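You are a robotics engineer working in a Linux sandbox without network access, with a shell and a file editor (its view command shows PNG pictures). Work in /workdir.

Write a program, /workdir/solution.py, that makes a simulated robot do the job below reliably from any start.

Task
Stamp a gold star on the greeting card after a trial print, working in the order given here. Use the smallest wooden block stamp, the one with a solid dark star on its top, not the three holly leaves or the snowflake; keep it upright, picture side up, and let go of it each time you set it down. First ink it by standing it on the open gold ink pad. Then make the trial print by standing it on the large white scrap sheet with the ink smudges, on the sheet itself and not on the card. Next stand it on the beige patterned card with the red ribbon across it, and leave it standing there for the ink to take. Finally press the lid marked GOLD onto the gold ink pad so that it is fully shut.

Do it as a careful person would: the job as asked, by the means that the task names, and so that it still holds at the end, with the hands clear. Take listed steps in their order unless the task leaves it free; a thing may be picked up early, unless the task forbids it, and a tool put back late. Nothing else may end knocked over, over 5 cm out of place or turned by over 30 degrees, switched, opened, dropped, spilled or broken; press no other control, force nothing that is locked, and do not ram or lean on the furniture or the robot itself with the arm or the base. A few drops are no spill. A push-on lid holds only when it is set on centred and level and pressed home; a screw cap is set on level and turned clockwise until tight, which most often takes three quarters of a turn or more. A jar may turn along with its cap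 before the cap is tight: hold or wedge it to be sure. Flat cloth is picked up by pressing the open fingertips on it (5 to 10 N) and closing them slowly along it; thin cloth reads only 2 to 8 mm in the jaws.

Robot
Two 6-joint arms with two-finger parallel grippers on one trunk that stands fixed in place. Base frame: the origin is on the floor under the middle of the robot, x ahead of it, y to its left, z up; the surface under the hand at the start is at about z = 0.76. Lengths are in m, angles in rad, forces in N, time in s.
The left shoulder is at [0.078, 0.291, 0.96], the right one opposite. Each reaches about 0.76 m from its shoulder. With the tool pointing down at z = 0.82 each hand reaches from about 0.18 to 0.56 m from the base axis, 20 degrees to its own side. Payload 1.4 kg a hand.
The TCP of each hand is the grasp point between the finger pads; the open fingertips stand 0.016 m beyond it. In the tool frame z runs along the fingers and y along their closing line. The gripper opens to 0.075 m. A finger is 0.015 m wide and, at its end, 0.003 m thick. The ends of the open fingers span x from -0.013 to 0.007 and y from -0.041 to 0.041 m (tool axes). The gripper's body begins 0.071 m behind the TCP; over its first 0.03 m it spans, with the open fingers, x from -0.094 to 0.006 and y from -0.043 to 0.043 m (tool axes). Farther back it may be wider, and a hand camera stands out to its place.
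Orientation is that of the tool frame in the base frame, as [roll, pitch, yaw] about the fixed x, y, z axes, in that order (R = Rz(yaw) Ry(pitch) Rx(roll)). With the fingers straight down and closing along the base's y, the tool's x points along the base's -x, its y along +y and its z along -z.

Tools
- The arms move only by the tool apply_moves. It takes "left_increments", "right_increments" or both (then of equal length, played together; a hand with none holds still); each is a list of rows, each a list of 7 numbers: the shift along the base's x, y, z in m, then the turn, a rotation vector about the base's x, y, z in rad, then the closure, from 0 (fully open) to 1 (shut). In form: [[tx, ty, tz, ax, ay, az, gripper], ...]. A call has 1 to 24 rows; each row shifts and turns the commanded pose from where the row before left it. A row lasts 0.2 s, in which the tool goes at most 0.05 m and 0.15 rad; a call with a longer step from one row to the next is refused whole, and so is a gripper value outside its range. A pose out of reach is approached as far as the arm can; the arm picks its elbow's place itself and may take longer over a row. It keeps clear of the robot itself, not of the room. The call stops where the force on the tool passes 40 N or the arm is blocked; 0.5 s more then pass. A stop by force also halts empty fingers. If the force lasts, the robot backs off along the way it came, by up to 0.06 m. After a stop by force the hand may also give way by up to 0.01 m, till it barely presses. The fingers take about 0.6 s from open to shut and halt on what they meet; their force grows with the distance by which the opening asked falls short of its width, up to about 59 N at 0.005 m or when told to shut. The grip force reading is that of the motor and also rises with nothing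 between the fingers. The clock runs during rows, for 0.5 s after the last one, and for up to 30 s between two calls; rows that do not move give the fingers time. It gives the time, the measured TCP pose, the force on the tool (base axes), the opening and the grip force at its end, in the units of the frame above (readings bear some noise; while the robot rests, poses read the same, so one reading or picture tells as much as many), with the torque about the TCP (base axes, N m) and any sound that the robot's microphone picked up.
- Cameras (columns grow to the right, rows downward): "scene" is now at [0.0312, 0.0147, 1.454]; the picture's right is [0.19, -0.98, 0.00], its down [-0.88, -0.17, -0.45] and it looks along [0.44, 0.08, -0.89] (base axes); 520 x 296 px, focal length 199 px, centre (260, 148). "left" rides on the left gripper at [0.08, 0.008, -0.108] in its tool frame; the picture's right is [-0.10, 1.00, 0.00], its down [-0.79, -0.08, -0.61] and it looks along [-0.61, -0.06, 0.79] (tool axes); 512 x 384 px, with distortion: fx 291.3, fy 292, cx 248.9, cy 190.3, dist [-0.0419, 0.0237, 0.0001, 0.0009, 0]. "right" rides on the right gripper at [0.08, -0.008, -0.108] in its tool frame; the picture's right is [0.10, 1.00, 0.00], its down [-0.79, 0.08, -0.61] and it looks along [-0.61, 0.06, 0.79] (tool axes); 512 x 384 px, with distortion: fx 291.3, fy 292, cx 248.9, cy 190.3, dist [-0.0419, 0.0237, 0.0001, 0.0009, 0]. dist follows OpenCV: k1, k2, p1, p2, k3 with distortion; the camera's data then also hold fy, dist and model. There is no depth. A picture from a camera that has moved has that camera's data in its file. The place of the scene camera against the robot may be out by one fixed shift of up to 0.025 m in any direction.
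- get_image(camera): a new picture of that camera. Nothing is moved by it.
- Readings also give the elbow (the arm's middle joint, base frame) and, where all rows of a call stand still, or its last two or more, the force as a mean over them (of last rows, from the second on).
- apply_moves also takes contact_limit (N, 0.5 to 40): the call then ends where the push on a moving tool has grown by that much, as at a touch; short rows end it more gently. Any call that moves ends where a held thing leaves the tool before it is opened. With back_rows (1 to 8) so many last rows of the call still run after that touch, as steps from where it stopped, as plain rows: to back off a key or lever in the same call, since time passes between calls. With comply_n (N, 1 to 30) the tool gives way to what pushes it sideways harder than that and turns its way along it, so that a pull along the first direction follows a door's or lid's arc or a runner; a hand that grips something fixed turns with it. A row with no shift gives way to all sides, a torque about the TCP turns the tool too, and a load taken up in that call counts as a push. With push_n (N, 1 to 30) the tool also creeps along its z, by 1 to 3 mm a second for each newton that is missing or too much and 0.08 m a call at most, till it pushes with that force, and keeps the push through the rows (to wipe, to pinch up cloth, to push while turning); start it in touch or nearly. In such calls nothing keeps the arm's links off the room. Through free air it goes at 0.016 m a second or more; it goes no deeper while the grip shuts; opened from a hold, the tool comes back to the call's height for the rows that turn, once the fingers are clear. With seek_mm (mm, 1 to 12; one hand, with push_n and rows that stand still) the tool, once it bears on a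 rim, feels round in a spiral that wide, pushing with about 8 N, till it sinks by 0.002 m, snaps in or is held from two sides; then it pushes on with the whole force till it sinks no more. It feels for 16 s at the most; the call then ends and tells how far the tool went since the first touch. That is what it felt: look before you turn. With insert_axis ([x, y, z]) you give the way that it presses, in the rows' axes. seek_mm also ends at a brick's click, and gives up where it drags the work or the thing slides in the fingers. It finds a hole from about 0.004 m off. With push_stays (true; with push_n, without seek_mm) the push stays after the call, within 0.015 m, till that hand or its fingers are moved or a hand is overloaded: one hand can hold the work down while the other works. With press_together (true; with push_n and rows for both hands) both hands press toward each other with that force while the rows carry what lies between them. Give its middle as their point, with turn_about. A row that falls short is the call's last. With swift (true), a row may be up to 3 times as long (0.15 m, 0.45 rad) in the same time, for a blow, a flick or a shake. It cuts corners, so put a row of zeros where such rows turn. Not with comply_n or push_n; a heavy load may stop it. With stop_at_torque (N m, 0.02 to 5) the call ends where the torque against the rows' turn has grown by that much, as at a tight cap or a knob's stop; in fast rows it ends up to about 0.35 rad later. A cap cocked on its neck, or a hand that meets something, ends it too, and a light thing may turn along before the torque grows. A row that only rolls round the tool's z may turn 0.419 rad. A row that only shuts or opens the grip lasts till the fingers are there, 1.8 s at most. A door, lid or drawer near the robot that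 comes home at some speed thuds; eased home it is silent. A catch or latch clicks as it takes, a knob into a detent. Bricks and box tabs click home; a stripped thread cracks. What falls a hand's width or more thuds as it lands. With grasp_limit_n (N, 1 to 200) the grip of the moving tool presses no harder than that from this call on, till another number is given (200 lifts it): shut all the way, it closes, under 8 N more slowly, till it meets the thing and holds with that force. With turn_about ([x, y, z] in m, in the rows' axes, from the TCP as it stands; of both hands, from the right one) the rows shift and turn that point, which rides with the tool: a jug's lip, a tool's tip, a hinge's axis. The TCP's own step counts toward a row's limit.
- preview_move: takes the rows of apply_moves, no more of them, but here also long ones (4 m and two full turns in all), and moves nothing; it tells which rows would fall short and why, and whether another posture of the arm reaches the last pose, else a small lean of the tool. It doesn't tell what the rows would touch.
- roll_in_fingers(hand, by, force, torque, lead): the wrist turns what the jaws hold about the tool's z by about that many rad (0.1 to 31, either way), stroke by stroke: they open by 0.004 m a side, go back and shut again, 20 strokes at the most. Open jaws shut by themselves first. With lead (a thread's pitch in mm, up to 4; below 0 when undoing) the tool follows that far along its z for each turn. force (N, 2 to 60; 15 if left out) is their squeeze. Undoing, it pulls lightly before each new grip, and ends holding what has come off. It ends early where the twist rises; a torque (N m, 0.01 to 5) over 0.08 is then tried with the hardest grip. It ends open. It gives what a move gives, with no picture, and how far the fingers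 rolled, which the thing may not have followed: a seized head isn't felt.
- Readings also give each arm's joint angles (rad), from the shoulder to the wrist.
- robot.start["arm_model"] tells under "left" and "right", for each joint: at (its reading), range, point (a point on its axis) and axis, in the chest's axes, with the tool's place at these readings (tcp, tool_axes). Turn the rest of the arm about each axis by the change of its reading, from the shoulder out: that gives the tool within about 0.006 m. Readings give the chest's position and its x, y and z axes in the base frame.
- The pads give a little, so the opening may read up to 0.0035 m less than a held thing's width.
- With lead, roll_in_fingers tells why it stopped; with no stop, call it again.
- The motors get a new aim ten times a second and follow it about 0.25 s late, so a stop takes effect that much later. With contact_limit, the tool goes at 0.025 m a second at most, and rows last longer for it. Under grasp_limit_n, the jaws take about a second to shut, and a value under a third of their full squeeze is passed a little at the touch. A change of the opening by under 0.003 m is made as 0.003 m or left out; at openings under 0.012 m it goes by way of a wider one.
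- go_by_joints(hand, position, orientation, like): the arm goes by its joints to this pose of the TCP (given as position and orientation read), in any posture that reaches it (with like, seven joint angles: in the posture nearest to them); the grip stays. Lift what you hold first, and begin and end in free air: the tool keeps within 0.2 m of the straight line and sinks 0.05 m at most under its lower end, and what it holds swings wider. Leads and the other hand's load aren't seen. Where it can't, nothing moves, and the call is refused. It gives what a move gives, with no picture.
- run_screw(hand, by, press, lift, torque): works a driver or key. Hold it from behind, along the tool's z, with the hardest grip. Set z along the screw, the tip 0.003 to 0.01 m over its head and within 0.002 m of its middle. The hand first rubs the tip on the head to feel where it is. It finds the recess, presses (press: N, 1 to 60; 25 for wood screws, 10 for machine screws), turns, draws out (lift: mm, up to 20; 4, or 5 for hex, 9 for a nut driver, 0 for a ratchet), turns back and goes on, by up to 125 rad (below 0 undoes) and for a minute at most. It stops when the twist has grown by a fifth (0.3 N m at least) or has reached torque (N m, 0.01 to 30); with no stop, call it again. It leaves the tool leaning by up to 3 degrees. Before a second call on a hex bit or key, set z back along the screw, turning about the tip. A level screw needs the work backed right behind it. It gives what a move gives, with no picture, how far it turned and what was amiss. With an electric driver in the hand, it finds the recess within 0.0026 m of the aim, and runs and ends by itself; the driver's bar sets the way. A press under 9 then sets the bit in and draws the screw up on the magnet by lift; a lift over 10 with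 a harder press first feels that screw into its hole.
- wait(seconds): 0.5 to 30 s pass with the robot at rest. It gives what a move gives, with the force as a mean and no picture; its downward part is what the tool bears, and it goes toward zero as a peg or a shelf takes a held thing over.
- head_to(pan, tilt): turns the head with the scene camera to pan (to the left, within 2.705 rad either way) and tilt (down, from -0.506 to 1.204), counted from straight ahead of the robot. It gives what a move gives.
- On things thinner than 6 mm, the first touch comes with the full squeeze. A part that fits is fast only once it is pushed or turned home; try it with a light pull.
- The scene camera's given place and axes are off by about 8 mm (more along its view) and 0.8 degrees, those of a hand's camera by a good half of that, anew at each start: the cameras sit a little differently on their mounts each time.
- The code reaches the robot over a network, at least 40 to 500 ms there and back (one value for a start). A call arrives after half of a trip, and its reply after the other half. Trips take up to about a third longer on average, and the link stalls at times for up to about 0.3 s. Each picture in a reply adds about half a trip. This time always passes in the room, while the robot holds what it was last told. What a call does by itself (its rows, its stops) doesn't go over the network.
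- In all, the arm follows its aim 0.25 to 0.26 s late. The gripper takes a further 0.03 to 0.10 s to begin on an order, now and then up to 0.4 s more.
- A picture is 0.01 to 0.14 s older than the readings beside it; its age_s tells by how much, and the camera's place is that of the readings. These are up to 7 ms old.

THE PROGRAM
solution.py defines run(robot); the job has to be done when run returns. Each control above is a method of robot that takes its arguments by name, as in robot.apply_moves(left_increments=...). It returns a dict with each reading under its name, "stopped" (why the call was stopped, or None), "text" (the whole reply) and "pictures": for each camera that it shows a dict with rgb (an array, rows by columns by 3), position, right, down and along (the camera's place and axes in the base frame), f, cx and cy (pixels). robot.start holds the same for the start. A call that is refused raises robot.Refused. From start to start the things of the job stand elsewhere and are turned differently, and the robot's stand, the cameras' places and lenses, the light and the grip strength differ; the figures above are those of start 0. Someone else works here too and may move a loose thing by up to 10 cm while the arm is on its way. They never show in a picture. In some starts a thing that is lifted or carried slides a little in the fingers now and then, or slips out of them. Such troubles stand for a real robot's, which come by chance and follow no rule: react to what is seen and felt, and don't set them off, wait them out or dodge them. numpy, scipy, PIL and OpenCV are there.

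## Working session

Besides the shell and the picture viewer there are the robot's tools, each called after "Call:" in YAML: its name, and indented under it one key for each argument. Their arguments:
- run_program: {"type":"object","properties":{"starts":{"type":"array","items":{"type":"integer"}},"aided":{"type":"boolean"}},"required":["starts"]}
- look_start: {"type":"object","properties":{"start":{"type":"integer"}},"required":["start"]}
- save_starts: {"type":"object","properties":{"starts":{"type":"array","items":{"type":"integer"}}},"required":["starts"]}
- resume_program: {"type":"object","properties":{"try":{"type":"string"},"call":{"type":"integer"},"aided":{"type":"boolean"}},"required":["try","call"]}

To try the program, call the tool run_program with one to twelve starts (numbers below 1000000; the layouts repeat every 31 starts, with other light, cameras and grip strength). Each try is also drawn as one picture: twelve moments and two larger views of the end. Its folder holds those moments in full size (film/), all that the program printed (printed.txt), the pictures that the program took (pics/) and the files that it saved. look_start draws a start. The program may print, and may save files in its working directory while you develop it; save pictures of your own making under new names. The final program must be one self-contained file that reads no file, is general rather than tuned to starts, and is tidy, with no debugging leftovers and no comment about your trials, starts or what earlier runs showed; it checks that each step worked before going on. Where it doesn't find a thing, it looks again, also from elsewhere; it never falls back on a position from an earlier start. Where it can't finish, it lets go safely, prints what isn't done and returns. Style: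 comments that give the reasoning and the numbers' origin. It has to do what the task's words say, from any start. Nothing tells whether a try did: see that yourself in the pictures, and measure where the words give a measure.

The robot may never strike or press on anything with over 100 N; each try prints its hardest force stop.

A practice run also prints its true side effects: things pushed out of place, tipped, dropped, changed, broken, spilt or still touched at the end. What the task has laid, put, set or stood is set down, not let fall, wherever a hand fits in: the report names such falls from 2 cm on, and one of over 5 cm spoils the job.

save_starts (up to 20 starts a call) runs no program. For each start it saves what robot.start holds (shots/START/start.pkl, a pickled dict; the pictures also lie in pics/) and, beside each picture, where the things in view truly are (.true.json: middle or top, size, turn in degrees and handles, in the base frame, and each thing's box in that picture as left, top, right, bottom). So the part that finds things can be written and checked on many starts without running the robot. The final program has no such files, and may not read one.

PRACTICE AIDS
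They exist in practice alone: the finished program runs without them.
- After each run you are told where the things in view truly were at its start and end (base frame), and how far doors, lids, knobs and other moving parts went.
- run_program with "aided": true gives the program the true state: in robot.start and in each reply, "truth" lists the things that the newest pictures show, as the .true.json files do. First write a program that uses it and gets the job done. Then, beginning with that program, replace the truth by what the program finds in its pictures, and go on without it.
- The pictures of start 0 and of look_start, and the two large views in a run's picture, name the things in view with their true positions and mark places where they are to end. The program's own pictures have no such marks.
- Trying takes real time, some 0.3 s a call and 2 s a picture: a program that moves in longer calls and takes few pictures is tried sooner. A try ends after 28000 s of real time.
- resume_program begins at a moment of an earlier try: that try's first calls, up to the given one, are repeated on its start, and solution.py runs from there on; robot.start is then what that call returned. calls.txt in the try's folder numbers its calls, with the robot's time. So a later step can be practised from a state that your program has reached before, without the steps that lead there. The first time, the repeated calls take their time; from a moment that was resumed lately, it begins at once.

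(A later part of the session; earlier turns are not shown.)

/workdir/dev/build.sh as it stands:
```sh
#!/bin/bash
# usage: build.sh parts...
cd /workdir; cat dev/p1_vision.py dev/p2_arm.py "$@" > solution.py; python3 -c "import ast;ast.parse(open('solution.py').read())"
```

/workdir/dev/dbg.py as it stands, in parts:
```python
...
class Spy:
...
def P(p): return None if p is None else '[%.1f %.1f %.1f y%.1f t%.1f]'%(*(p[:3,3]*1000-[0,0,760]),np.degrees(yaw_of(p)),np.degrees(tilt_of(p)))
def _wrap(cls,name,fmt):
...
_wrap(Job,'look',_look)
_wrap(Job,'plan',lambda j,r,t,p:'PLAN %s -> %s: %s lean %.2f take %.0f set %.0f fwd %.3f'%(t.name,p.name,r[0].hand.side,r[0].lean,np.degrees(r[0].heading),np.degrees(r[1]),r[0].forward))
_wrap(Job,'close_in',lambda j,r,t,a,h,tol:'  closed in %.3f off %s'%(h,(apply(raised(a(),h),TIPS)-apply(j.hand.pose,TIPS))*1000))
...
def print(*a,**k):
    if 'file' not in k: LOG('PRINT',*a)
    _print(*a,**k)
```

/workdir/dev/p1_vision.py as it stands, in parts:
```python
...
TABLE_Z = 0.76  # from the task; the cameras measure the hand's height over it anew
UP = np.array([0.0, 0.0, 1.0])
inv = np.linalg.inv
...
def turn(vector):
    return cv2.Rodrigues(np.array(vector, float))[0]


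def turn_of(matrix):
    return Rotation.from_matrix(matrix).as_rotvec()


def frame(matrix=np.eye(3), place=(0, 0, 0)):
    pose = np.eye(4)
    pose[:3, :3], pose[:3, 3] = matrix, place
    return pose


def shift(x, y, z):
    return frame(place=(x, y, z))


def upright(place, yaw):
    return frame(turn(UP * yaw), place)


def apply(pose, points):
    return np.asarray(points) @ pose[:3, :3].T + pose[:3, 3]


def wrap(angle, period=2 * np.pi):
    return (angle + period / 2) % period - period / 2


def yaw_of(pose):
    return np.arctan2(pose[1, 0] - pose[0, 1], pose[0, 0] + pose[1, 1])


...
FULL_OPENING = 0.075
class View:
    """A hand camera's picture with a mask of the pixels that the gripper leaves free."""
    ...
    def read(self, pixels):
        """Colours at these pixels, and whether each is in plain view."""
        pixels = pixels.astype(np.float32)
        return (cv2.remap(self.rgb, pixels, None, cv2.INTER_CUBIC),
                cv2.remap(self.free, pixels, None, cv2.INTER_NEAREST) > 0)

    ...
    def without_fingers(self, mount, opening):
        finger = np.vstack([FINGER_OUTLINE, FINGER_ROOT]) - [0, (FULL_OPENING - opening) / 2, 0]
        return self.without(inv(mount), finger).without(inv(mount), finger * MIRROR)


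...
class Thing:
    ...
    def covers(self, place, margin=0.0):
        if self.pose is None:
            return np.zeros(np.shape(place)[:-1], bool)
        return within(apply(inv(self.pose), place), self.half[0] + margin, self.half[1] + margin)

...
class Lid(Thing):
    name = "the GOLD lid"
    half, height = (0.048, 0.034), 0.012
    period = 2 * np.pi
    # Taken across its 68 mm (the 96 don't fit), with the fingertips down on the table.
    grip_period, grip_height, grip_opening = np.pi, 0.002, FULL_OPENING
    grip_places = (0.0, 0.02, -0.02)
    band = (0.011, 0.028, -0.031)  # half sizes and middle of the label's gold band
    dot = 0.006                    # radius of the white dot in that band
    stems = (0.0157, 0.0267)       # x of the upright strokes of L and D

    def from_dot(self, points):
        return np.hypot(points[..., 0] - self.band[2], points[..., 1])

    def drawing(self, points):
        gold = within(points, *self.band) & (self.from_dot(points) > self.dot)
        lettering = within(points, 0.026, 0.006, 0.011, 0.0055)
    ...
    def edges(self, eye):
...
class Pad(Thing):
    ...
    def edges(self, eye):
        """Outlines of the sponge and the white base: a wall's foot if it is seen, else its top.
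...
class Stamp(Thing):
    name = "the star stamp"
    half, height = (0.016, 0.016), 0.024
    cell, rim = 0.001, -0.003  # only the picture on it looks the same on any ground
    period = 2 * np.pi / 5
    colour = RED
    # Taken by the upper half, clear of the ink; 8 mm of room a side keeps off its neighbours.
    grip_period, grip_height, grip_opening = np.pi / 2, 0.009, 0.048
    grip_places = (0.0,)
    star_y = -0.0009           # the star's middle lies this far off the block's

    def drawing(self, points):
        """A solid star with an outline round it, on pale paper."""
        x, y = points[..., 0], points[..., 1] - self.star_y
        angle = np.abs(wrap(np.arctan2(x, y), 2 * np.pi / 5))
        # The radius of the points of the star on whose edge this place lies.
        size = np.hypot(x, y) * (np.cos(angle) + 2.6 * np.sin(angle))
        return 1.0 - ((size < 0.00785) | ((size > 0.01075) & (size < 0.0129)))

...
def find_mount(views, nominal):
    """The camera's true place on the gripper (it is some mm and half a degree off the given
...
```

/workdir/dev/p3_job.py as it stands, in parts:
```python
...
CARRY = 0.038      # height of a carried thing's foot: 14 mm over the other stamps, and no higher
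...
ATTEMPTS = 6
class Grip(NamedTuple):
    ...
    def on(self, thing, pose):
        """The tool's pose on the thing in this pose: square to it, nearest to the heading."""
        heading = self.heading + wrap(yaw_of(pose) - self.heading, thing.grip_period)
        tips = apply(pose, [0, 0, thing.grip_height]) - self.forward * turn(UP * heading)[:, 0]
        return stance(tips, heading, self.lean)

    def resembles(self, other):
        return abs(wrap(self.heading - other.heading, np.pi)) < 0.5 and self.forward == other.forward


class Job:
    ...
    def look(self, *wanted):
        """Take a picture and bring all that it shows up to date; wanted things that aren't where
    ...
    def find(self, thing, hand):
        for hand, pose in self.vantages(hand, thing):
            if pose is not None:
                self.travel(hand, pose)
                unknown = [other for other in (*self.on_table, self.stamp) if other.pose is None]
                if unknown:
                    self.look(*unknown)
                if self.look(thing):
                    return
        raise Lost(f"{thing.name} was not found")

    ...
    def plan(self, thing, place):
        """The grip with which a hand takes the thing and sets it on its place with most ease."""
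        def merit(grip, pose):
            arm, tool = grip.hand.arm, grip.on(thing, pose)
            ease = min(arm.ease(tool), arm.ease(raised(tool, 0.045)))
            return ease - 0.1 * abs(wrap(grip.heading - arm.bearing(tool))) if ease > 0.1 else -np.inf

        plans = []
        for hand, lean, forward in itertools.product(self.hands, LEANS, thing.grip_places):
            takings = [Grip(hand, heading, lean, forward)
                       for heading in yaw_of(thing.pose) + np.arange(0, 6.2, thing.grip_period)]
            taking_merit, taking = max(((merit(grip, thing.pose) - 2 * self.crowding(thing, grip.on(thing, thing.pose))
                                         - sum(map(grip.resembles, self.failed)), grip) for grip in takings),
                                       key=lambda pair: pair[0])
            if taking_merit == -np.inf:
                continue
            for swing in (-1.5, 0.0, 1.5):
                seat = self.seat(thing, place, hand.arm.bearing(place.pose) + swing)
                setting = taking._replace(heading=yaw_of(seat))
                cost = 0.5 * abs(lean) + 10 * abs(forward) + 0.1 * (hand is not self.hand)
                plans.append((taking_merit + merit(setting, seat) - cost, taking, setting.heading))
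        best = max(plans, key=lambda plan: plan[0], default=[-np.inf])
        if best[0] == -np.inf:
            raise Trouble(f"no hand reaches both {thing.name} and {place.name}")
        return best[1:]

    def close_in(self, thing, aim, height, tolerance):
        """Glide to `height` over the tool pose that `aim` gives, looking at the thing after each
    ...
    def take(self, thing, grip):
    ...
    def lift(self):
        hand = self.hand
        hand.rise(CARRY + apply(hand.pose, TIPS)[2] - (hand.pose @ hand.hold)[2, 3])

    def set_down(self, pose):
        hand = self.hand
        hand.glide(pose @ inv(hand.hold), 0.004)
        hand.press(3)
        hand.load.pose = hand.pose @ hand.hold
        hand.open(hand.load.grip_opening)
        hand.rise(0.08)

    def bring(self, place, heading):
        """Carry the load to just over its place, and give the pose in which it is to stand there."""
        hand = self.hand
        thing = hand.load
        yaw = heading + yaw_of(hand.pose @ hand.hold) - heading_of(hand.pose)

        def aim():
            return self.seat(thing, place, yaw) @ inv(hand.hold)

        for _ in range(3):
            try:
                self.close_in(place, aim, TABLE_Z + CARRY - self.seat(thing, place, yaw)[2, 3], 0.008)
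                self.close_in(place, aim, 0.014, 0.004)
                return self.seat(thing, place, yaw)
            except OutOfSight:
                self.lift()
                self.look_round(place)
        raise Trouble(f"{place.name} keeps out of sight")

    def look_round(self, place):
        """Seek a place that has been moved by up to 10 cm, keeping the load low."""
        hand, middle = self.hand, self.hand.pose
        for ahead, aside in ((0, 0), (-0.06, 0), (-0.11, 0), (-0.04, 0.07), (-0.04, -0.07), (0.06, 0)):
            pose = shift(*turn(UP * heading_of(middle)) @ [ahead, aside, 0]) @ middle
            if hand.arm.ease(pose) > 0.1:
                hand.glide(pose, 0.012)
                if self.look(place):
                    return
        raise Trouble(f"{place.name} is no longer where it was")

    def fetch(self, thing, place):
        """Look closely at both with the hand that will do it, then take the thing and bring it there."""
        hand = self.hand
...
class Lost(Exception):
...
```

```bash
cd /workdir
cat > dev/p2_arm.py <<'E'


# ---------------------------------------------------------------- the arms

TIPS = np.array([0.002, 0.0, 0.016])  # middle between the fingertips' ends, in the tool frame
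# The joints are springs with friction. Both sets of figures come from how far the joints trail
# their aims: under a known load (N m per rad), and while they turn freely (rad).
STIFFNESS = np.array([80, 80, 80, 10, 10, 10])
FRICTION = np.array([0.003, 0.011, 0.008, 0.005, 0.006, 0.006])
STRAIGHT_ELBOW = 0.24  # the elbow's reading where the arm model is stretched out


class Trouble(Exception):
    """A step didn't go as it should; it is begun anew from a fresh look."""


class OutOfSight(Trouble):
    """A thing isn't where the last look had it."""


class Defeat(Exception):
    """The job can't be finished."""


def stance(tips, heading, lean):
    """The tool's pose with its fingertips at this place. The camera looks along `heading`, and
    `lean` tips the fingers from straight down toward it, which adds to the reach."""
    return frame(turn(UP * heading) @ turn([0, -lean, 0]) @ np.diag([-1, 1, -1]), tips) @ shift(*-TIPS)


def heading_of(pose):
    return np.arctan2(-pose[0, 1], pose[1, 1])


def toward(heading):
    return np.array([np.cos(heading), np.sin(heading), 0.0])


def tilt_of(pose):
    return np.arccos(np.clip(pose[2, 2], -1, 1))


def between(a, b):
    """The shift and the turn, in the base's axes, that lead from one pose to another."""
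    return np.r_[(b - a)[:3, 3], turn_of(b[:3, :3] @ a[:3, :3].T)]


def moved(pose, by):
    return frame(turn(by[3:]) @ pose[:3, :3], pose[:3, 3] + by[:3])


def raised(pose, by):
    return shift(0, 0, by) @ pose


def joint_step(jacobian, way):
    return np.linalg.solve(jacobian.T @ jacobian + 1e-5 * np.eye(6), jacobian.T @ way)


class Arm:
    """Kinematics from the robot's own arm model, to tell beforehand what is in easy reach."""

    def __init__(self, model, chest):
        self.joints = [i for i, (low, high) in enumerate(model["range"]) if high > low]
        self.at, self.range, self.points, self.axes = (
            np.array(model[key])[self.joints] for key in ("at", "range", "point", "axis"))
        self.points += chest
        self.tool = frame(Rotation.from_matrix(np.transpose(model["tool_axes"])).as_matrix(),
                          np.add(model["tcp"], chest))
        self.range[2, 0] = STRAIGHT_ELBOW  # it is not to bend the other way

    def forward(self, angles):
        """The tool's pose and its Jacobian."""
        pose, points, axes = np.eye(4), [], []
        for point, axis, angle in zip(self.points, self.axes, angles - self.at):
            points.append(apply(pose, point))
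            axes.append(pose[:3, :3] @ axis)
            pose = pose @ frame(turn(axis * angle), point) @ shift(*-point)
        pose = pose @ self.tool
        return pose, np.hstack([np.cross(axes, pose[:3, 3] - points), axes]).T

    def bearing(self, pose):
        """Direction from the shoulder to a pose."""
        x, y, _ = pose[:3, 3] - self.points[0]
        return np.arctan2(y, x)

    def solve(self, pose):
        """Joint angles for a pose with the fingers about down, or None."""
        bearing = self.bearing(pose)
        angles = np.array([bearing, 0.7, 1.4, 1.1, np.pi / 2, wrap(bearing - heading_of(pose))])
        for _ in range(25):
            here, jacobian = self.forward(angles)
            off = between(here, pose)
            if np.linalg.norm(off) < 2e-4:
                return angles
            step = joint_step(jacobian, off)
            angles = np.clip(angles + step * min(1, 0.5 / np.abs(step).max()), *self.range.T)
        return None

    def ease(self, pose):
        """1 where all joints are well off their ends, 0 at an end, -1 out of reach. A nearly
        straight elbow moves the tool poorly, so it needs more margin than the others."""
        angles = self.solve(pose)
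        if angles is None:
            return -1.0
        margins = np.abs(angles[:, None] - self.range).min(1) / [0.15, 0.15, 0.8, 0.1, 0.15, 0.3]
        return min(1.0, margins.min())


class Hand:
    """One arm with its gripper and camera. `pose` is the tool's read pose, corrected by the tilt
    and height that the camera last measured over the table."""

    def __init__(self, robot, side):
        self.robot, self.side = robot, side
        self.arm = Arm(robot.start["arm_model"][side], robot.start["chest position"])
        self.closure = 0.0
        self.sag = np.zeros(3)  # a turn in axes that swing with the arm, as the joints' errors do
        self.drop = 0.0
        self.gauged = self.parked = self.heard_snap = False
        self.load = self.hold = None  # the thing in the fingers and its pose in the tool frame
        self.note(robot.start)
        self.aim = self.read          # the commanded pose
        picture = robot.start["pictures"][side]
        axes = Rotation.from_matrix(np.c_[picture["right"], picture["down"], picture["along"]])
        self.mount = inv(self.read) @ frame(axes.as_matrix(), picture["position"])

    def note(self, reply):
        matrix = Rotation.from_euler("xyz", reply[self.side + "_orientation"]).as_matrix()
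        self.read = frame(matrix, reply[self.side + "_position"])
        self.angles = np.array(reply[self.side + "_joint angles"])[self.arm.joints]
        self.opening = reply[self.side + "_width"]
        self.heard_snap |= "snap" in reply.get("text", "")

    def corrected(self, pose, sign=1):
        sag = turn(UP * self.arm.bearing(pose)) @ self.sag
        return frame(turn(sign * sag) @ pose[:3, :3], pose[:3, 3] - sign * self.drop * UP)

    @property
    def pose(self):
        return self.corrected(self.read)

    @property
    def camera(self):
        return self.pose @ self.mount

    def view(self):
        picture = self.robot.get_image(camera=self.side)["pictures"][self.side]
        return View(picture).without_fingers(self.mount, self.opening)

    def gauge(self, pose):
        """Correct tilt and height by a thing that lies on the table (its pose in the camera's frame)."""
        off = np.cross((self.camera @ pose)[:3, 2], UP)
        self.sag = self.sag + turn(UP * -self.arm.bearing(self.read)) @ off
        self.drop += (self.camera @ pose)[2, 3] - TABLE_Z
        self.gauged = True

    def expecting(self, foot, tilt_doubt=0.015, height_doubt=0.004):
        """A prior for fits: the thing stands upright with its foot at this height. Between two
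        looks the gauge goes off by under a degree; the raw readings are off by up to six."""
        if not self.gauged:
            tilt_doubt, height_doubt = max(tilt_doubt, 0.07), 0.015
        up, over = self.camera[2, :3], self.camera[2, 3] - foot
        return lambda pose: np.r_[(pose[:3, 2] - up) / tilt_doubt, (over + up @ pose[:3, 3]) / height_doubt]

    def play(self, aims, **options):
        """Lead the commanded pose through these poses, within the limits on rows and calls."""
        rows = []
        for before, after in zip([self.aim, *aims], aims):
            way = between(before, after)
            parts = 1 + int(max(np.linalg.norm(way[:3]) / 0.048, np.linalg.norm(way[3:]) / 0.145))
            rows += [[*map(float, way / parts), self.closure]] * parts
        for first in range(0, len(rows), 24):
            try:
                reply = self.robot.apply_moves(**{self.side + "_increments": rows[first:first + 24]}, **options)
            except self.robot.Refused as refusal:
                raise Trouble(f"a move was refused: {refusal}")
            self.note(reply)
            if reply["stopped"] or "out of reach" in reply["text"]:
                self.aim = self.read
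                raise Trouble(f"the {self.side} arm fell short: {reply['stopped'] or 'out of reach'}")
        self.aim = aims[-1]

    def open(self, opening):
        self.load = None
        self.closure = max(0.0, 1 - opening / FULL_OPENING)
        self.play([self.aim] * 2)

    def shut(self, force):
        self.closure = 1.0
        self.play([self.aim] * 3, grasp_limit_n=force)

    def holds(self):
        """Whether the fingers stand at the load's width; the pads give by up to 3.5 mm."""
        return abs(self.opening + 0.001 - 2 * self.load.half[1]) < 0.004

    def press(self, force):
        """Push straight down with the fingertips, then ease off. Each joint is aimed as far past
        its place as its share of the load will bend it, so the tips neither slide nor lean."""
        pose, jacobian = self.arm.forward(self.angles)
        bend = force * jacobian.T @ np.r_[-UP, np.cross(pose[:3, :3] @ TIPS, -UP)] / STIFFNESS
        aims = [moved(self.read, between(pose, self.arm.forward(self.angles + bend * share)[0]))
                for share in np.linspace(0, 1, 2 + int(force / 2))]
        self.play(aims + aims[-1:] * 2)
        self.play(aims[::-1])

    def path(self, goal, pace):
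        """Poses from the read one straight to the goal, easing in and out. The heading goes round
        the way that the wrist allows: never through 'toward the shoulder'."""
        bearing, start = self.arm.bearing, self.read
        swing = np.diff([bearing(p) + wrap(heading_of(p) - bearing(p)) for p in (start, goal)])[0]
        rest = turn_of(turn(UP * -swing) @ goal[:3, :3] @ start[:3, :3].T)
        way = goal[:3, 3] - start[:3, 3]
        count = int(max(np.linalg.norm(way) / pace, (abs(swing) + np.linalg.norm(rest)) / 0.08)) + 2
        return [frame(turn(UP * swing * share) @ turn(rest * share) @ start[:3, :3], start[:3, 3] + way * share)
                for share in (1 - np.cos(np.linspace(0, np.pi, count + 1))) / 2]

    def glide(self, target, pace=0.025):
        """Move straight to a pose, `pace` a row. Each joint that has to turn is aimed ahead by what
        its friction takes; without that, a joint that reverses leaves the tool a centimetre off."""
        poses = self.path(self.corrected(target, -1), pace)
        angles, aims = self.angles, []
        for before, pose in zip(poses, poses[1:]):
            jacobian = self.arm.forward(angles)[1]
            step = joint_step(jacobian, between(before, pose))
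            angles = np.clip(angles + step, *self.arm.range.T)
            aims.append(moved(pose, jacobian @ (FRICTION * np.clip(step * len(poses) / 0.006, -1, 1))))
        self.play(aims)
        # A steady sag is learnt bit by bit, so that leaning on something can't wind the aim up.
        limit = np.repeat([0.004, 0.02], 3)
        self.aim = moved(self.aim, -0.3 * np.clip(between(self.read, poses[-1]), -limit, limit))

    def rise(self, height):
        """Lift straight up till the fingertips are at least this high over the table."""
        for _ in range(3):
            short = TABLE_Z + height - apply(self.pose, TIPS)[2]
            if short < 0.005:
                return
            self.glide(raised(self.pose, short), 0.012)

    def park(self):
        """Up and back before the shoulder, clear of the table's things and of the other arm."""
        if not self.parked:
            self.rise(0.08 if self.gauged else 0.21)
            self.glide(stance(self.arm.points[0] * [1, 1, 0] + [0.2, 0, TABLE_Z + 0.21], 0, 0))
            self.parked = True

    def over(self, place, height, swing=0.0):
        """A pose in reach from which the camera has this place in the clear part of its picture."""
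        bearing = self.arm.bearing(frame(place=place))
        for back, lean in itertools.product(np.arange(0, 0.3, 0.02), (0.0, 0.2, 0.35)):
            pose = stance([*(place - back * toward(bearing))[:2], TABLE_Z + height], bearing + swing, lean)
            if self.arm.ease(pose) > 0.5:
                return pose
        return None
E
python3 - <<'E'
s=open('/workdir/dev/p3_job.py').read()
s=s.replace("self.forward * turn(UP * heading)[:, 0]","self.forward * toward(heading)")
s=s.replace('''    def resembles(self, other):''','''    def peek(self, thing):
        """The shift that lets the camera see 2 cm of the sponge past a held lid, which else hides
        the pad. A leaning camera sees under the lid and needs less."""
        return shift(*toward(self.heading) * (0.022 - 0.035 * self.lean) * isinstance(thing, Lid))

    def resembles(self, other):''')
s=s.replace("raise Lost(","raise Defeat(")
s=s.replace('''            ease = min(arm.ease(tool), arm.ease(raised(tool, 0.045)))''','''            ease = min(arm.ease(tool), arm.ease(grip.peek(thing) @ raised(tool, 0.045)))''')
s=s.replace("cost, taking, setting.heading))","cost, taking, setting))")
s=s.replace('''"""The grip with which a hand takes the thing and sets it on its place with most ease."""''','''"""The grip that takes the thing and sets it on its place with most ease, at both ends."""''')
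a=s.index("    def set_down(self, pose):")
s=s[:a]+'''    def set_down(self, pose):
        """Lower the load, make sure by a light push that it bears, and let go."""
        hand = self.hand
        hand.glide(pose @ inv(hand.hold), 0.004)
        hand.press(3)
        hand.load.pose = hand.pose @ hand.hold
        hand.open(hand.load.grip_opening)
        hand.rise(0.08)

    def bring(self, place, grip):
        """Carry the load to just over its place, and give the pose in which it is to stand there."""
        hand = self.hand
        thing = hand.load
        yaw = grip.heading + yaw_of(hand.pose @ hand.hold) - heading_of(hand.pose)

        def aim():
            return grip.peek(thing) @ self.seat(thing, place, yaw) @ inv(hand.hold)

        for _ in range(3):
            try:
                self.close_in(place, aim, TABLE_Z + CARRY - self.seat(thing, place, yaw)[2, 3], 0.008)
                self.close_in(place, aim, thing.hover, 0.004)
                return self.seat(thing, place, yaw)
            except OutOfSight:
                self.lift()
                self.look_round(place)
        raise Trouble(f"{place.name} keeps out of sight")

    def look_round(self, place):
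        """Seek a place that has been moved by up to 10 cm, keeping the load low."""
        hand, middle = self.hand, self.hand.pose
        for ahead, aside in ((0, 0), (-0.06, 0), (-0.11, 0), (-0.04, 0.07), (-0.04, -0.07), (0.06, 0)):
            pose = shift(*turn(UP * heading_of(middle)) @ [ahead, aside, 0]) @ middle
            if hand.arm.ease(pose) > 0.1:
                hand.glide(pose, 0.012)
                if self.look(place):
                    return
        raise Trouble(f"{place.name} is no longer where it was")

    def fetch(self, thing, place):
        """Look closely at both with the hand that will do it and take the thing. Gives the grip
        as it is to be at the place."""
        hand = self.hand
        for _ in range(3):
            if not (thing is self.lid and self.lid.covers(self.pad.pose[:3, 3], 0.02)):
                self.find(place, hand)
            self.find(thing, hand)
            taking, setting = self.plan(thing, place)
            hand = taking.hand
            if hand is self.hand:
                break
        self.take(thing, taking)
        return setting

    def recover(self):
        """Get the hand empty and up: what it still holds goes back to where it was taken from."""
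        hand = self.hand
        if hand.load and hand.holds():
            self.lift()
            hand.glide(raised(self.origin, TABLE_Z + CARRY - self.origin[2, 3]) @ inv(hand.hold), 0.012)
            self.set_down(self.origin)
        elif hand.closure == 1.0:
            hand.open(max(hand.opening + 0.008, 0.02))
        hand.rise(0.08)

    # ------------------------------------------------------------ the steps

    def stamp_is_on(self, place):
        """Look whether the stamp stands on its place, star up and clear of the place's edges."""
        if not self.look(self.stamp):
            self.find(self.stamp, self.hand)
        if place is not self.blank and not self.look(place):
            return False
        return bool(place.covers(self.stamp.pose[:3, 3], -0.02)) and tilt_of(self.stamp.pose) < 0.1

    def stand_stamp(self, place):
        grip = self.fetch(self.stamp, place)
        self.set_down(self.bring(place, grip))
        self.robot.wait(seconds=2)  # for the ink
        if not self.stamp_is_on(place):
            raise Trouble(f"the stamp doesn't stand on {place.name}")

    def lay_lid(self):
        """Lay the lid on the pad's lip. The last stretch is blind, as the lid hides the pad."""
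        grip = self.fetch(self.lid, self.pad)
        hand = self.hand
        self.on_table = [self.pad, self.card]
        seat = self.bring(self.pad, grip)
        for height in (self.lid.hover, 0.012, 0.009, 0.005):  # the lip stands 5 mm over the seat
            hand.glide(raised(seat, height) @ inv(hand.hold), 0.004)
        self.lid.pose = hand.pose @ hand.hold
        hand.open(FULL_OPENING)
        return grip

    def ease_lid_in(self, grip):
        """The lid has under 1 mm of play on the lip, less than the arm can aim. But lid and base
        are equally wide, so a pinch round both squares them. A lid that is still off lengthwise
        then hangs down at the end that juts out; slid uphill, it meets the lip and falls in."""
        hand, lid = self.hand, self.lid

        def beside(height):
            self.pad.pose = upright([*lid.pose[:2, 3], TABLE_Z], yaw_of(lid.pose))
            return grip.on(lid, raised(self.pad.pose, height))

        if not self.look(lid):
            raise OutOfSight(f"{lid.name} isn't on the pad")
        # Crosswise, too, the base juts out under the high side, so the fingers keep to that side.
        aside = toward(grip.heading + np.pi / 2)
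        aside = shift(*aside * np.clip(-0.04 * lid.pose[:3, 2] @ aside, -0.0012, 0.0012))
        self.close_in(lid, lambda: aside @ beside(0.0), 0.0, 0.003)
        hand.shut(10)
        hand.open(FULL_OPENING)
        self.close_in(lid, lambda: beside(0.011), 0.0, 0.003)
        ahead = toward(grip.heading)
        uphill = -np.sign(lid.pose[:3, 2] @ ahead) * ahead
        hand.shut(10)
        hand.glide(shift(*(0.005 * uphill - 0.002 * UP)) @ hand.pose, 0.002)
        hand.open(FULL_OPENING)
        hand.rise(0.06)

    def press_lid(self):
        """Press its middle with the shut fingertips, as upright as the reach allows."""
        hand, lid = self.hand, self.lid
        if not self.look(lid):
            raise OutOfSight(f"{lid.name} isn't on the pad")
        bearing = hand.arm.bearing(lid.pose)

        def aim():
            return stance(apply(lid.pose, [0, 0, lid.height]), bearing, lean)

        for lean in np.arange(0, 0.7, 0.05):
            if min(hand.arm.ease(hand.corrected(raised(aim(), up), -1)) for up in (0.0, 0.04)) > 0.45:
                break
        hand.shut(25)
        self.close_in(lid, aim, 0.04, 0.008)
        self.close_in(lid, aim, 0.012, 0.003)
        hand.glide(aim(), 0.004)
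        for force in (16, 26):  # push fits take 6 to 30 N
            if not hand.heard_snap:
                hand.press(force)
        hand.rise(0.07)

    def shut_pad(self):
        if not self.hand.heard_snap:
            self.ease_lid_in(self.lay_lid())
            self.press_lid()
        if not self.hand.heard_snap:
            raise Trouble(f"{self.lid.name} didn't snap home")
        self.hand.open(FULL_OPENING)
        self.look(self.lid)

    def attempt(self, step, *arguments):
        for _ in range(ATTEMPTS):
            try:
                return step(*arguments)
            except Trouble as trouble:
                print(f"Beginning again: {trouble}.")
                self.recover()
        raise Defeat("it went wrong too often")

    def prepare(self):
        for hand in self.hands:
            first = View(self.robot.start["pictures"][hand.side])
            hand.park()
            mount = find_mount([first, hand.view()], hand.mount)
            hand.mount = hand.mount if mount is None else mount
'''
open('/workdir/dev/p3_job.py','w').write(s)
s=open('/workdir/dev/p1_vision.py').read()
s=s.replace('''    grip_places = (0.0, 0.02, -0.02)
''','''    grip_places = (0.0, 0.02, -0.02)
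    hover = 0.026                  # over its seat for the last look: well clear of the sponge
''')
s=s.replace('''    grip_places = (0.0,)
''','''    grip_places = (0.0,)
    hover = 0.014
''')
open('/workdir/dev/p1_vision.py','w').write(s)
s=open('/workdir/dev/dbg.py').read()
s=s.replace("np.degrees(r[1]),","np.degrees(r[1].heading),")
s+='''
def rel(j):
    T=j.robot.truth
    if 'gold ink pad lid' not in T or 'gold ink pad' not in T: return ''
    l,p=T['gold ink pad lid'],T['gold ink pad']
    d=turn(UP*-heading_of(j.hand.pose))@(np.array(l['centre'])-p['centre'])*1000
    return 'TRUE lid-pad %s dyaw %.0f tilt %s z %s pad %s %s'%(d[:2],wrap(l['yaw']-p['yaw'],180),l['tilt'],l['foot_top_z'],p['centre'][:2],p['yaw'])
_wrap(Job,'look',lambda j,r,*w:'        '+rel(j) if j.lid in w and j.lid not in j.on_table and j.robot.truth else None)
for _n in ('lay_lid','ease_lid_in','press_lid','recover','set_down'): _wrap(Job,_n,lambda j,r,*a,_n=_n:'DONE '+_n)
_wrap(Job,'stamp_is_on',lambda j,r,p:'STAMP ON %s %s rel %s'%(p.name,r,P(raised(inv(p.pose)@j.stamp.pose,0.76))))
'''
open('/workdir/dev/dbg.py','w').write(s)
E
cat > dev/x1.py <<'E'
def run(robot):
    robot=Spy(robot);job=Job(robot);job.prepare();hand=job.right;lid,pad=job.lid,job.pad
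    job.find(pad,hand);job.find(lid,hand)
    job.attempt(job.shut_pad)
E
dev/build.sh dev/p3_job.py dev/dbg.py dev/x1.py
cat > dev/lg.sh <<'E'
#!/bin/bash
# usage: lg.sh rundir [from-pattern] [width]
grep -A2000 -m1 "${2:-.}" $1/log.txt | grep -v grasp_limit | sed -e 's/ sag \[[^]]*\] d[-0-9.]*//' | cut -c1-${3:-150}
E
chmod +x dev/lg.sh
```

```text
(no output)
```

Call:
run_program:
  starts: [0,1,2,6]
  aided: true

```text
start 0: the program ran to its end; ended at 118 s after 73 calls; force stops 0; side effects: none; picture: runs/017_start0/film.png
truly, at the start (base frame, m): star stamp middle [0.544, -0.174, 0.772], turned -86.0 degrees; gold ink pad middle [0.462, -0.063, 0.768], turned 97.0 degrees; scrap card sheet middle [0.404, 0.146, 0.76], turned 88.0 degrees; acetate card front middle [0.405, 0.181, 0.761], turned 43.0 degrees; brown ink pad lid middle [0.35, -0.415, 0.773], turned 178.0 degrees; brown ink pad middle [0.35, -0.415, 0.768], turned 178.0 degrees; embossing machine crank middle [0.525, -0.456, 0.906], turned to 0.0 degrees (shut 0.0, open 360.0); embossing machine roller middle [0.525, -0.595, 0.824], turned to 0.0 degrees (shut 0.0, open 360.0); embossing machine middle [0.525, -0.595, 0.849], turned 90.0 degrees; red ink pad lid middle [0.335, -0.32, 0.773], turned 92.0 degrees; red ink pad middle [0.335, -0.32, 0.768], turned 92.0 degrees; navy eraser block middle [0.357, 0.37, 0.77], turned 76.0 degrees; white foam tape roll middle [0.386, 0.381, 0.782], turned 77.0 degrees; gold ink pad lid middle [0.37, -0.07, 0.766], turned 90.0 degrees; gold border sticker middle [0.547, 0.184, 0.761], turned 108.0 degrees; grey sanding block middle [0.469, 0.37, 0.78], turned 78.0 degrees
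truly, at the end (base frame, m): star stamp middle [0.544, -0.174, 0.772], turned -86.0 degrees; gold ink pad middle [0.459, -0.062, 0.768], turned 98.0 degrees; scrap card sheet middle [0.404, 0.146, 0.76], turned 88.0 degrees; acetate card front middle [0.405, 0.181, 0.761], turned 43.0 degrees; gold ink pad lid middle [0.459, -0.062, 0.773], turned 98.0 degrees; square stamp block middle [0.61, -0.065, 0.766], turned 81.0 degrees; holly stamp middle [0.59, 0.03, 0.772], turned 90.0 degrees; snowflake stamp middle [0.615, -0.15, 0.772], turned 102.0 degrees; navy eraser block middle [0.357, 0.37, 0.77], turned 76.0 degrees; green ink pad middle [0.695, -0.045, 0.768], turned 96.0 degrees; white foam tape roll middle [0.386, 0.381, 0.782], turned 77.0 degrees; stamping platform lid middle [0.57, -0.29, 0.78], turned to -0.2 degrees (shut 0.0, open 115.0); stamping platform middle [0.57, -0.29, 0.772], turned 90.0 degrees; gold border sticker middle [0.547, 0.184, 0.761], turned 108.0 degrees; green ink pad lid middle [0.71, -0.155, 0.766], turned 86.0 degrees; gem sticker sheet middle [0.565, 0.188, 0.76], turned 108.0 degrees
truly, parts that move: embossing machine crank turns from 0 (shut) to 360 (open) degrees: 0 at the start, 0 to 0 on the way, 0 at the end; embossing machine roller turns from 0 (shut) to 360 (open) degrees: 0 at the start, 0 to 0 on the way, 0 at the end; stamping platform lid turns from 0 (shut) to 115 (open) degrees: -0.2 at the start, -0.2 to -0.2 on the way, -0.2 at the end

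start 1: the program crashed; ended at 468 s after 283 calls; force stops 0; side effects: none; picture: runs/017_start1/film.png
truly, at the start (base frame, m): star stamp middle [0.374, -0.236, 0.772], turned -67.0 degrees; gold ink pad middle [0.496, -0.112, 0.768], turned 23.0 degrees; scrap card sheet middle [0.404, 0.096, 0.76], turned 88.0 degrees; acetate card front middle [0.405, 0.131, 0.761], turned 43.0 degrees; gold ink pad lid middle [0.37, -0.12, 0.766], turned 90.0 degrees; red ink pad lid middle [0.335, -0.37, 0.773], turned 92.0 degrees; red ink pad middle [0.335, -0.37, 0.768], turned 92.0 degrees; brown ink pad lid middle [0.35, -0.465, 0.773], turned 178.0 degrees; navy eraser block middle [0.357, 0.32, 0.77], turned 76.0 degrees; brown ink pad middle [0.35, -0.465, 0.768], turned 178.0 degrees; white foam tape roll middle [0.386, 0.331, 0.782], turned 77.0 degrees; stamping platform lid middle [0.57, -0.34, 0.78], turned to -0.2 degrees (shut 0.0, open 115.0); stamping platform middle [0.57, -0.34, 0.772], turned 90.0 degrees; greeting cling stamp middle [0.575, -0.34, 0.775], turned 90.0 degrees; gold border sticker middle [0.547, 0.134, 0.761], turned 108.0 degrees; grey sanding block middle [0.469, 0.32, 0.78], turned 78.0 degrees
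truly, at the end (base frame, m): star stamp middle [0.374, -0.236, 0.772], turned -67.0 degrees; gold ink pad middle [0.496, -0.112, 0.768], turned 23.0 degrees; scrap card sheet middle [0.404, 0.096, 0.76], turned 88.0 degrees; acetate card front middle [0.405, 0.131, 0.761], turned 43.0 degrees; gold ink pad lid middle [0.371, -0.13, 0.766], turned 89.0 degrees; navy eraser block middle [0.357, 0.32, 0.77], turned 76.0 degrees; white foam tape roll middle [0.386, 0.331, 0.782], turned 77.0 degrees; square stamp block middle [0.61, -0.115, 0.766], turned 81.0 degrees; red ink pad lid middle [0.335, -0.37, 0.773], turned 92.0 degrees; holly stamp middle [0.59, -0.02, 0.772], turned 90.0 degrees; red ink pad middle [0.335, -0.37, 0.768], turned 92.0 degrees; snowflake stamp middle [0.615, -0.2, 0.772], turned 102.0 degrees; clear plastic tray middle [0.43, 0.337, 0.775], turned 76.0 degrees; black foam stamping mat middle [0.445, 0.335, 0.77], turned 77.0 degrees; grey sanding block middle [0.469, 0.32, 0.78], turned 78.0 degrees; stamping platform lid middle [0.57, -0.34, 0.78], turned to -0.2 degrees (shut 0.0, open 115.0)
truly, parts that move: stamping platform lid turns from 0 (shut) to 115 (open) degrees: -0.2 at the start, -0.2 to -0.2 on the way, -0.2 at the end; embossing machine crank turns from 0 (shut) to 360 (open) degrees: 0 at the start, 0 to 0 on the way, 0 at the end; seal press lever turns from 24 (shut) to 0 (open) degrees: 24 at the start, 24 to 24 on the way, 24 at the end
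Beginning again: the gold ink pad keeps out of sight.
Beginning again: the gold ink pad keeps out of sight.
Beginning again: the gold ink pad keeps out of sight.
Beginning again: the gold ink pad keeps out of sight.
Beginning again: the gold ink pad keeps out of sight.
Beginning again: the gold ink pad keeps out of sight.
Traceback (most recent call last):
  File "solution.py", line 1257, in run
    job.attempt(job.shut_pad)
    ~~~~~~~~~~~^^^^^^^^^^^^^^
  File "solution.py", line 1188, in attempt
    raise Defeat("it went wrong too often")
<run_path>.Defeat: it went wrong too often

start 2: the program crashed; ended at 434 s after 280 calls; force stops 0; side effects: none; picture: runs/017_start2/film.png
truly, at the start (base frame, m): star stamp middle [0.437, -0.154, 0.772], turned -39.0 degrees; gold ink pad middle [0.552, -0.104, 0.768], turned 63.0 degrees; scrap card sheet middle [0.454, 0.146, 0.76], turned 88.0 degrees; acetate card front middle [0.455, 0.181, 0.761], turned 43.0 degrees; gold ink pad lid middle [0.42, -0.07, 0.766], turned 90.0 degrees; red ink pad lid middle [0.385, -0.32, 0.773], turned 92.0 degrees; red ink pad middle [0.385, -0.32, 0.768], turned 92.0 degrees; navy eraser block middle [0.407, 0.37, 0.77], turned 76.0 degrees; white foam tape roll middle [0.436, 0.381, 0.782], turned 77.0 degrees; brown ink pad lid middle [0.4, -0.415, 0.773], turned 178.0 degrees; brown ink pad middle [0.4, -0.415, 0.768], turned 178.0 degrees; gold border sticker middle [0.597, 0.184, 0.761], turned 108.0 degrees; grey sanding block middle [0.519, 0.37, 0.78], turned 78.0 degrees; gem sticker sheet middle [0.615, 0.188, 0.76], turned 108.0 degrees; clear plastic tray middle [0.48, 0.387, 0.775], turned 76.0 degrees; black foam stamping mat middle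 [0.495, 0.385, 0.77], turned 77.0 degrees
truly, at the end (base frame, m): star stamp middle [0.436, -0.153, 0.772], turned -34.0 degrees; gold ink pad middle [0.49, -0.161, 0.768], turned 63.0 degrees; scrap card sheet middle [0.454, 0.146, 0.76], turned 88.0 degrees; acetate card front middle [0.455, 0.181, 0.761], turned 43.0 degrees; gold ink pad lid middle [0.552, -0.103, 0.774], turned 62.0 degrees; square stamp block middle [0.66, -0.065, 0.766], turned 81.0 degrees; snowflake stamp middle [0.665, -0.15, 0.772], turned 102.0 degrees; holly stamp middle [0.64, 0.03, 0.772], turned 90.0 degrees; stamping platform lid middle [0.62, -0.29, 0.78], turned to -0.2 degrees (shut 0.0, open 115.0); greeting cling stamp middle [0.625, -0.29, 0.775], turned 90.0 degrees; stamping platform middle [0.62, -0.29, 0.772], turned 90.0 degrees; green ink pad middle [0.745, -0.045, 0.768], turned 96.0 degrees; green ink pad lid middle [0.76, -0.155, 0.766], turned 86.0 degrees; felt ink blender middle [0.768, -0.25, 0.793], turned 90.0 degrees; navy eraser block middle [0.407, 0.37, 0.77], turned 76.0 degrees; red ink pad lid middle [0.385, -0.32, 0.773], turned 92.0 degrees
truly, parts that move: embossing machine crank turns from 0 (shut) to 360 (open) degrees: 0 at the start, 0 to 0 on the way, 0 at the end; seal press lever turns from 24 (shut) to 0 (open) degrees: 24 at the start, 24 to 24 on the way, 24 at the end; stamping platform lid turns from 0 (shut) to 115 (open) degrees: -0.2 at the start, -0.2 to -0.2 on the way, -0.2 at the end
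Beginning again: the hand didn't settle at the GOLD lid.
Beginning again: the gold ink pad is no longer where it was.
Beginning again: the gold ink pad is no longer where it was.
Beginning again: the gold ink pad is no longer where it was.
Beginning again: the gold ink pad is no longer where it was.
Beginning again: the gold ink pad is no longer where it was.
Traceback (most recent call last):
  File "solution.py", line 1257, in run
    job.attempt(job.shut_pad)
    ~~~~~~~~~~~^^^^^^^^^^^^^^
  File "solution.py", line 1188, in attempt
    raise Defeat("it went wrong too often")
<run_path>.Defeat: it went wrong too often

start 6: the program ran to its end; ended at 123 s after 75 calls; force stops 0; side effects: none; picture: runs/017_start6/film.png
truly, at the start (base frame, m): star stamp middle [0.512, -0.169, 0.772], turned -38.0 degrees; gold ink pad middle [0.543, -0.084, 0.768], turned -9.0 degrees; scrap card sheet middle [0.454, 0.146, 0.76], turned 88.0 degrees; acetate card front middle [0.455, 0.181, 0.761], turned 43.0 degrees; brown ink pad lid middle [0.4, -0.415, 0.773], turned 178.0 degrees; gold ink pad lid middle [0.42, -0.07, 0.766], turned 90.0 degrees; brown ink pad middle [0.4, -0.415, 0.768], turned 178.0 degrees; red ink pad lid middle [0.385, -0.32, 0.773], turned 92.0 degrees; red ink pad middle [0.385, -0.32, 0.768], turned 92.0 degrees; embossing machine crank middle [0.575, -0.456, 0.906], turned to 0.0 degrees (shut 0.0, open 360.0); navy eraser block middle [0.407, 0.37, 0.77], turned 76.0 degrees; white foam tape roll middle [0.436, 0.381, 0.782], turned 77.0 degrees; gold border sticker middle [0.597, 0.184, 0.761], turned 108.0 degrees; gem sticker sheet middle [0.615, 0.188, 0.76], turned 108.0 degrees; clear plastic tray middle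 [0.48, 0.387, 0.775], turned 76.0 degrees; grey sanding block middle [0.519, 0.37, 0.78], turned 78.0 degrees
truly, at the end (base frame, m): star stamp middle [0.512, -0.169, 0.772], turned -38.0 degrees; gold ink pad middle [0.544, -0.089, 0.768], turned -11.0 degrees; scrap card sheet middle [0.454, 0.146, 0.76], turned 88.0 degrees; acetate card front middle [0.455, 0.181, 0.761], turned 43.0 degrees; gold ink pad lid middle [0.544, -0.089, 0.775], turned -12.0 degrees; square stamp block middle [0.66, -0.065, 0.766], turned 81.0 degrees; snowflake stamp middle [0.665, -0.15, 0.772], turned 102.0 degrees; holly stamp middle [0.64, 0.03, 0.772], turned 90.0 degrees; stamping platform lid middle [0.62, -0.29, 0.78], turned to -0.2 degrees (shut 0.0, open 115.0); green ink pad middle [0.745, -0.045, 0.768], turned 96.0 degrees; greeting cling stamp middle [0.625, -0.29, 0.775], turned 90.0 degrees; stamping platform middle [0.62, -0.29, 0.772], turned 90.0 degrees; green ink pad lid middle [0.76, -0.155, 0.766], turned 86.0 degrees; navy eraser block middle [0.407, 0.37, 0.77], turned 76.0 degrees; white foam tape roll middle [0.436, 0.381, 0.782], turned 77.0 degrees; red ink pad lid middle [0.385, -0.32, 0.773], turned 92.0 degrees
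truly, parts that move: embossing machine crank turns from 0 (shut) to 360 (open) degrees: 0 at the start, 0 to 0 on the way, 0 at the end; seal press lever turns from 24 (shut) to 0 (open) degrees: 24 at the start, 24 to 24 on the way, 24 at the end; stamping platform lid turns from 0 (shut) to 115 (open) degrees: -0.2 at the start, -0.2 to -0.2 on the way, -0.2 at the end
```

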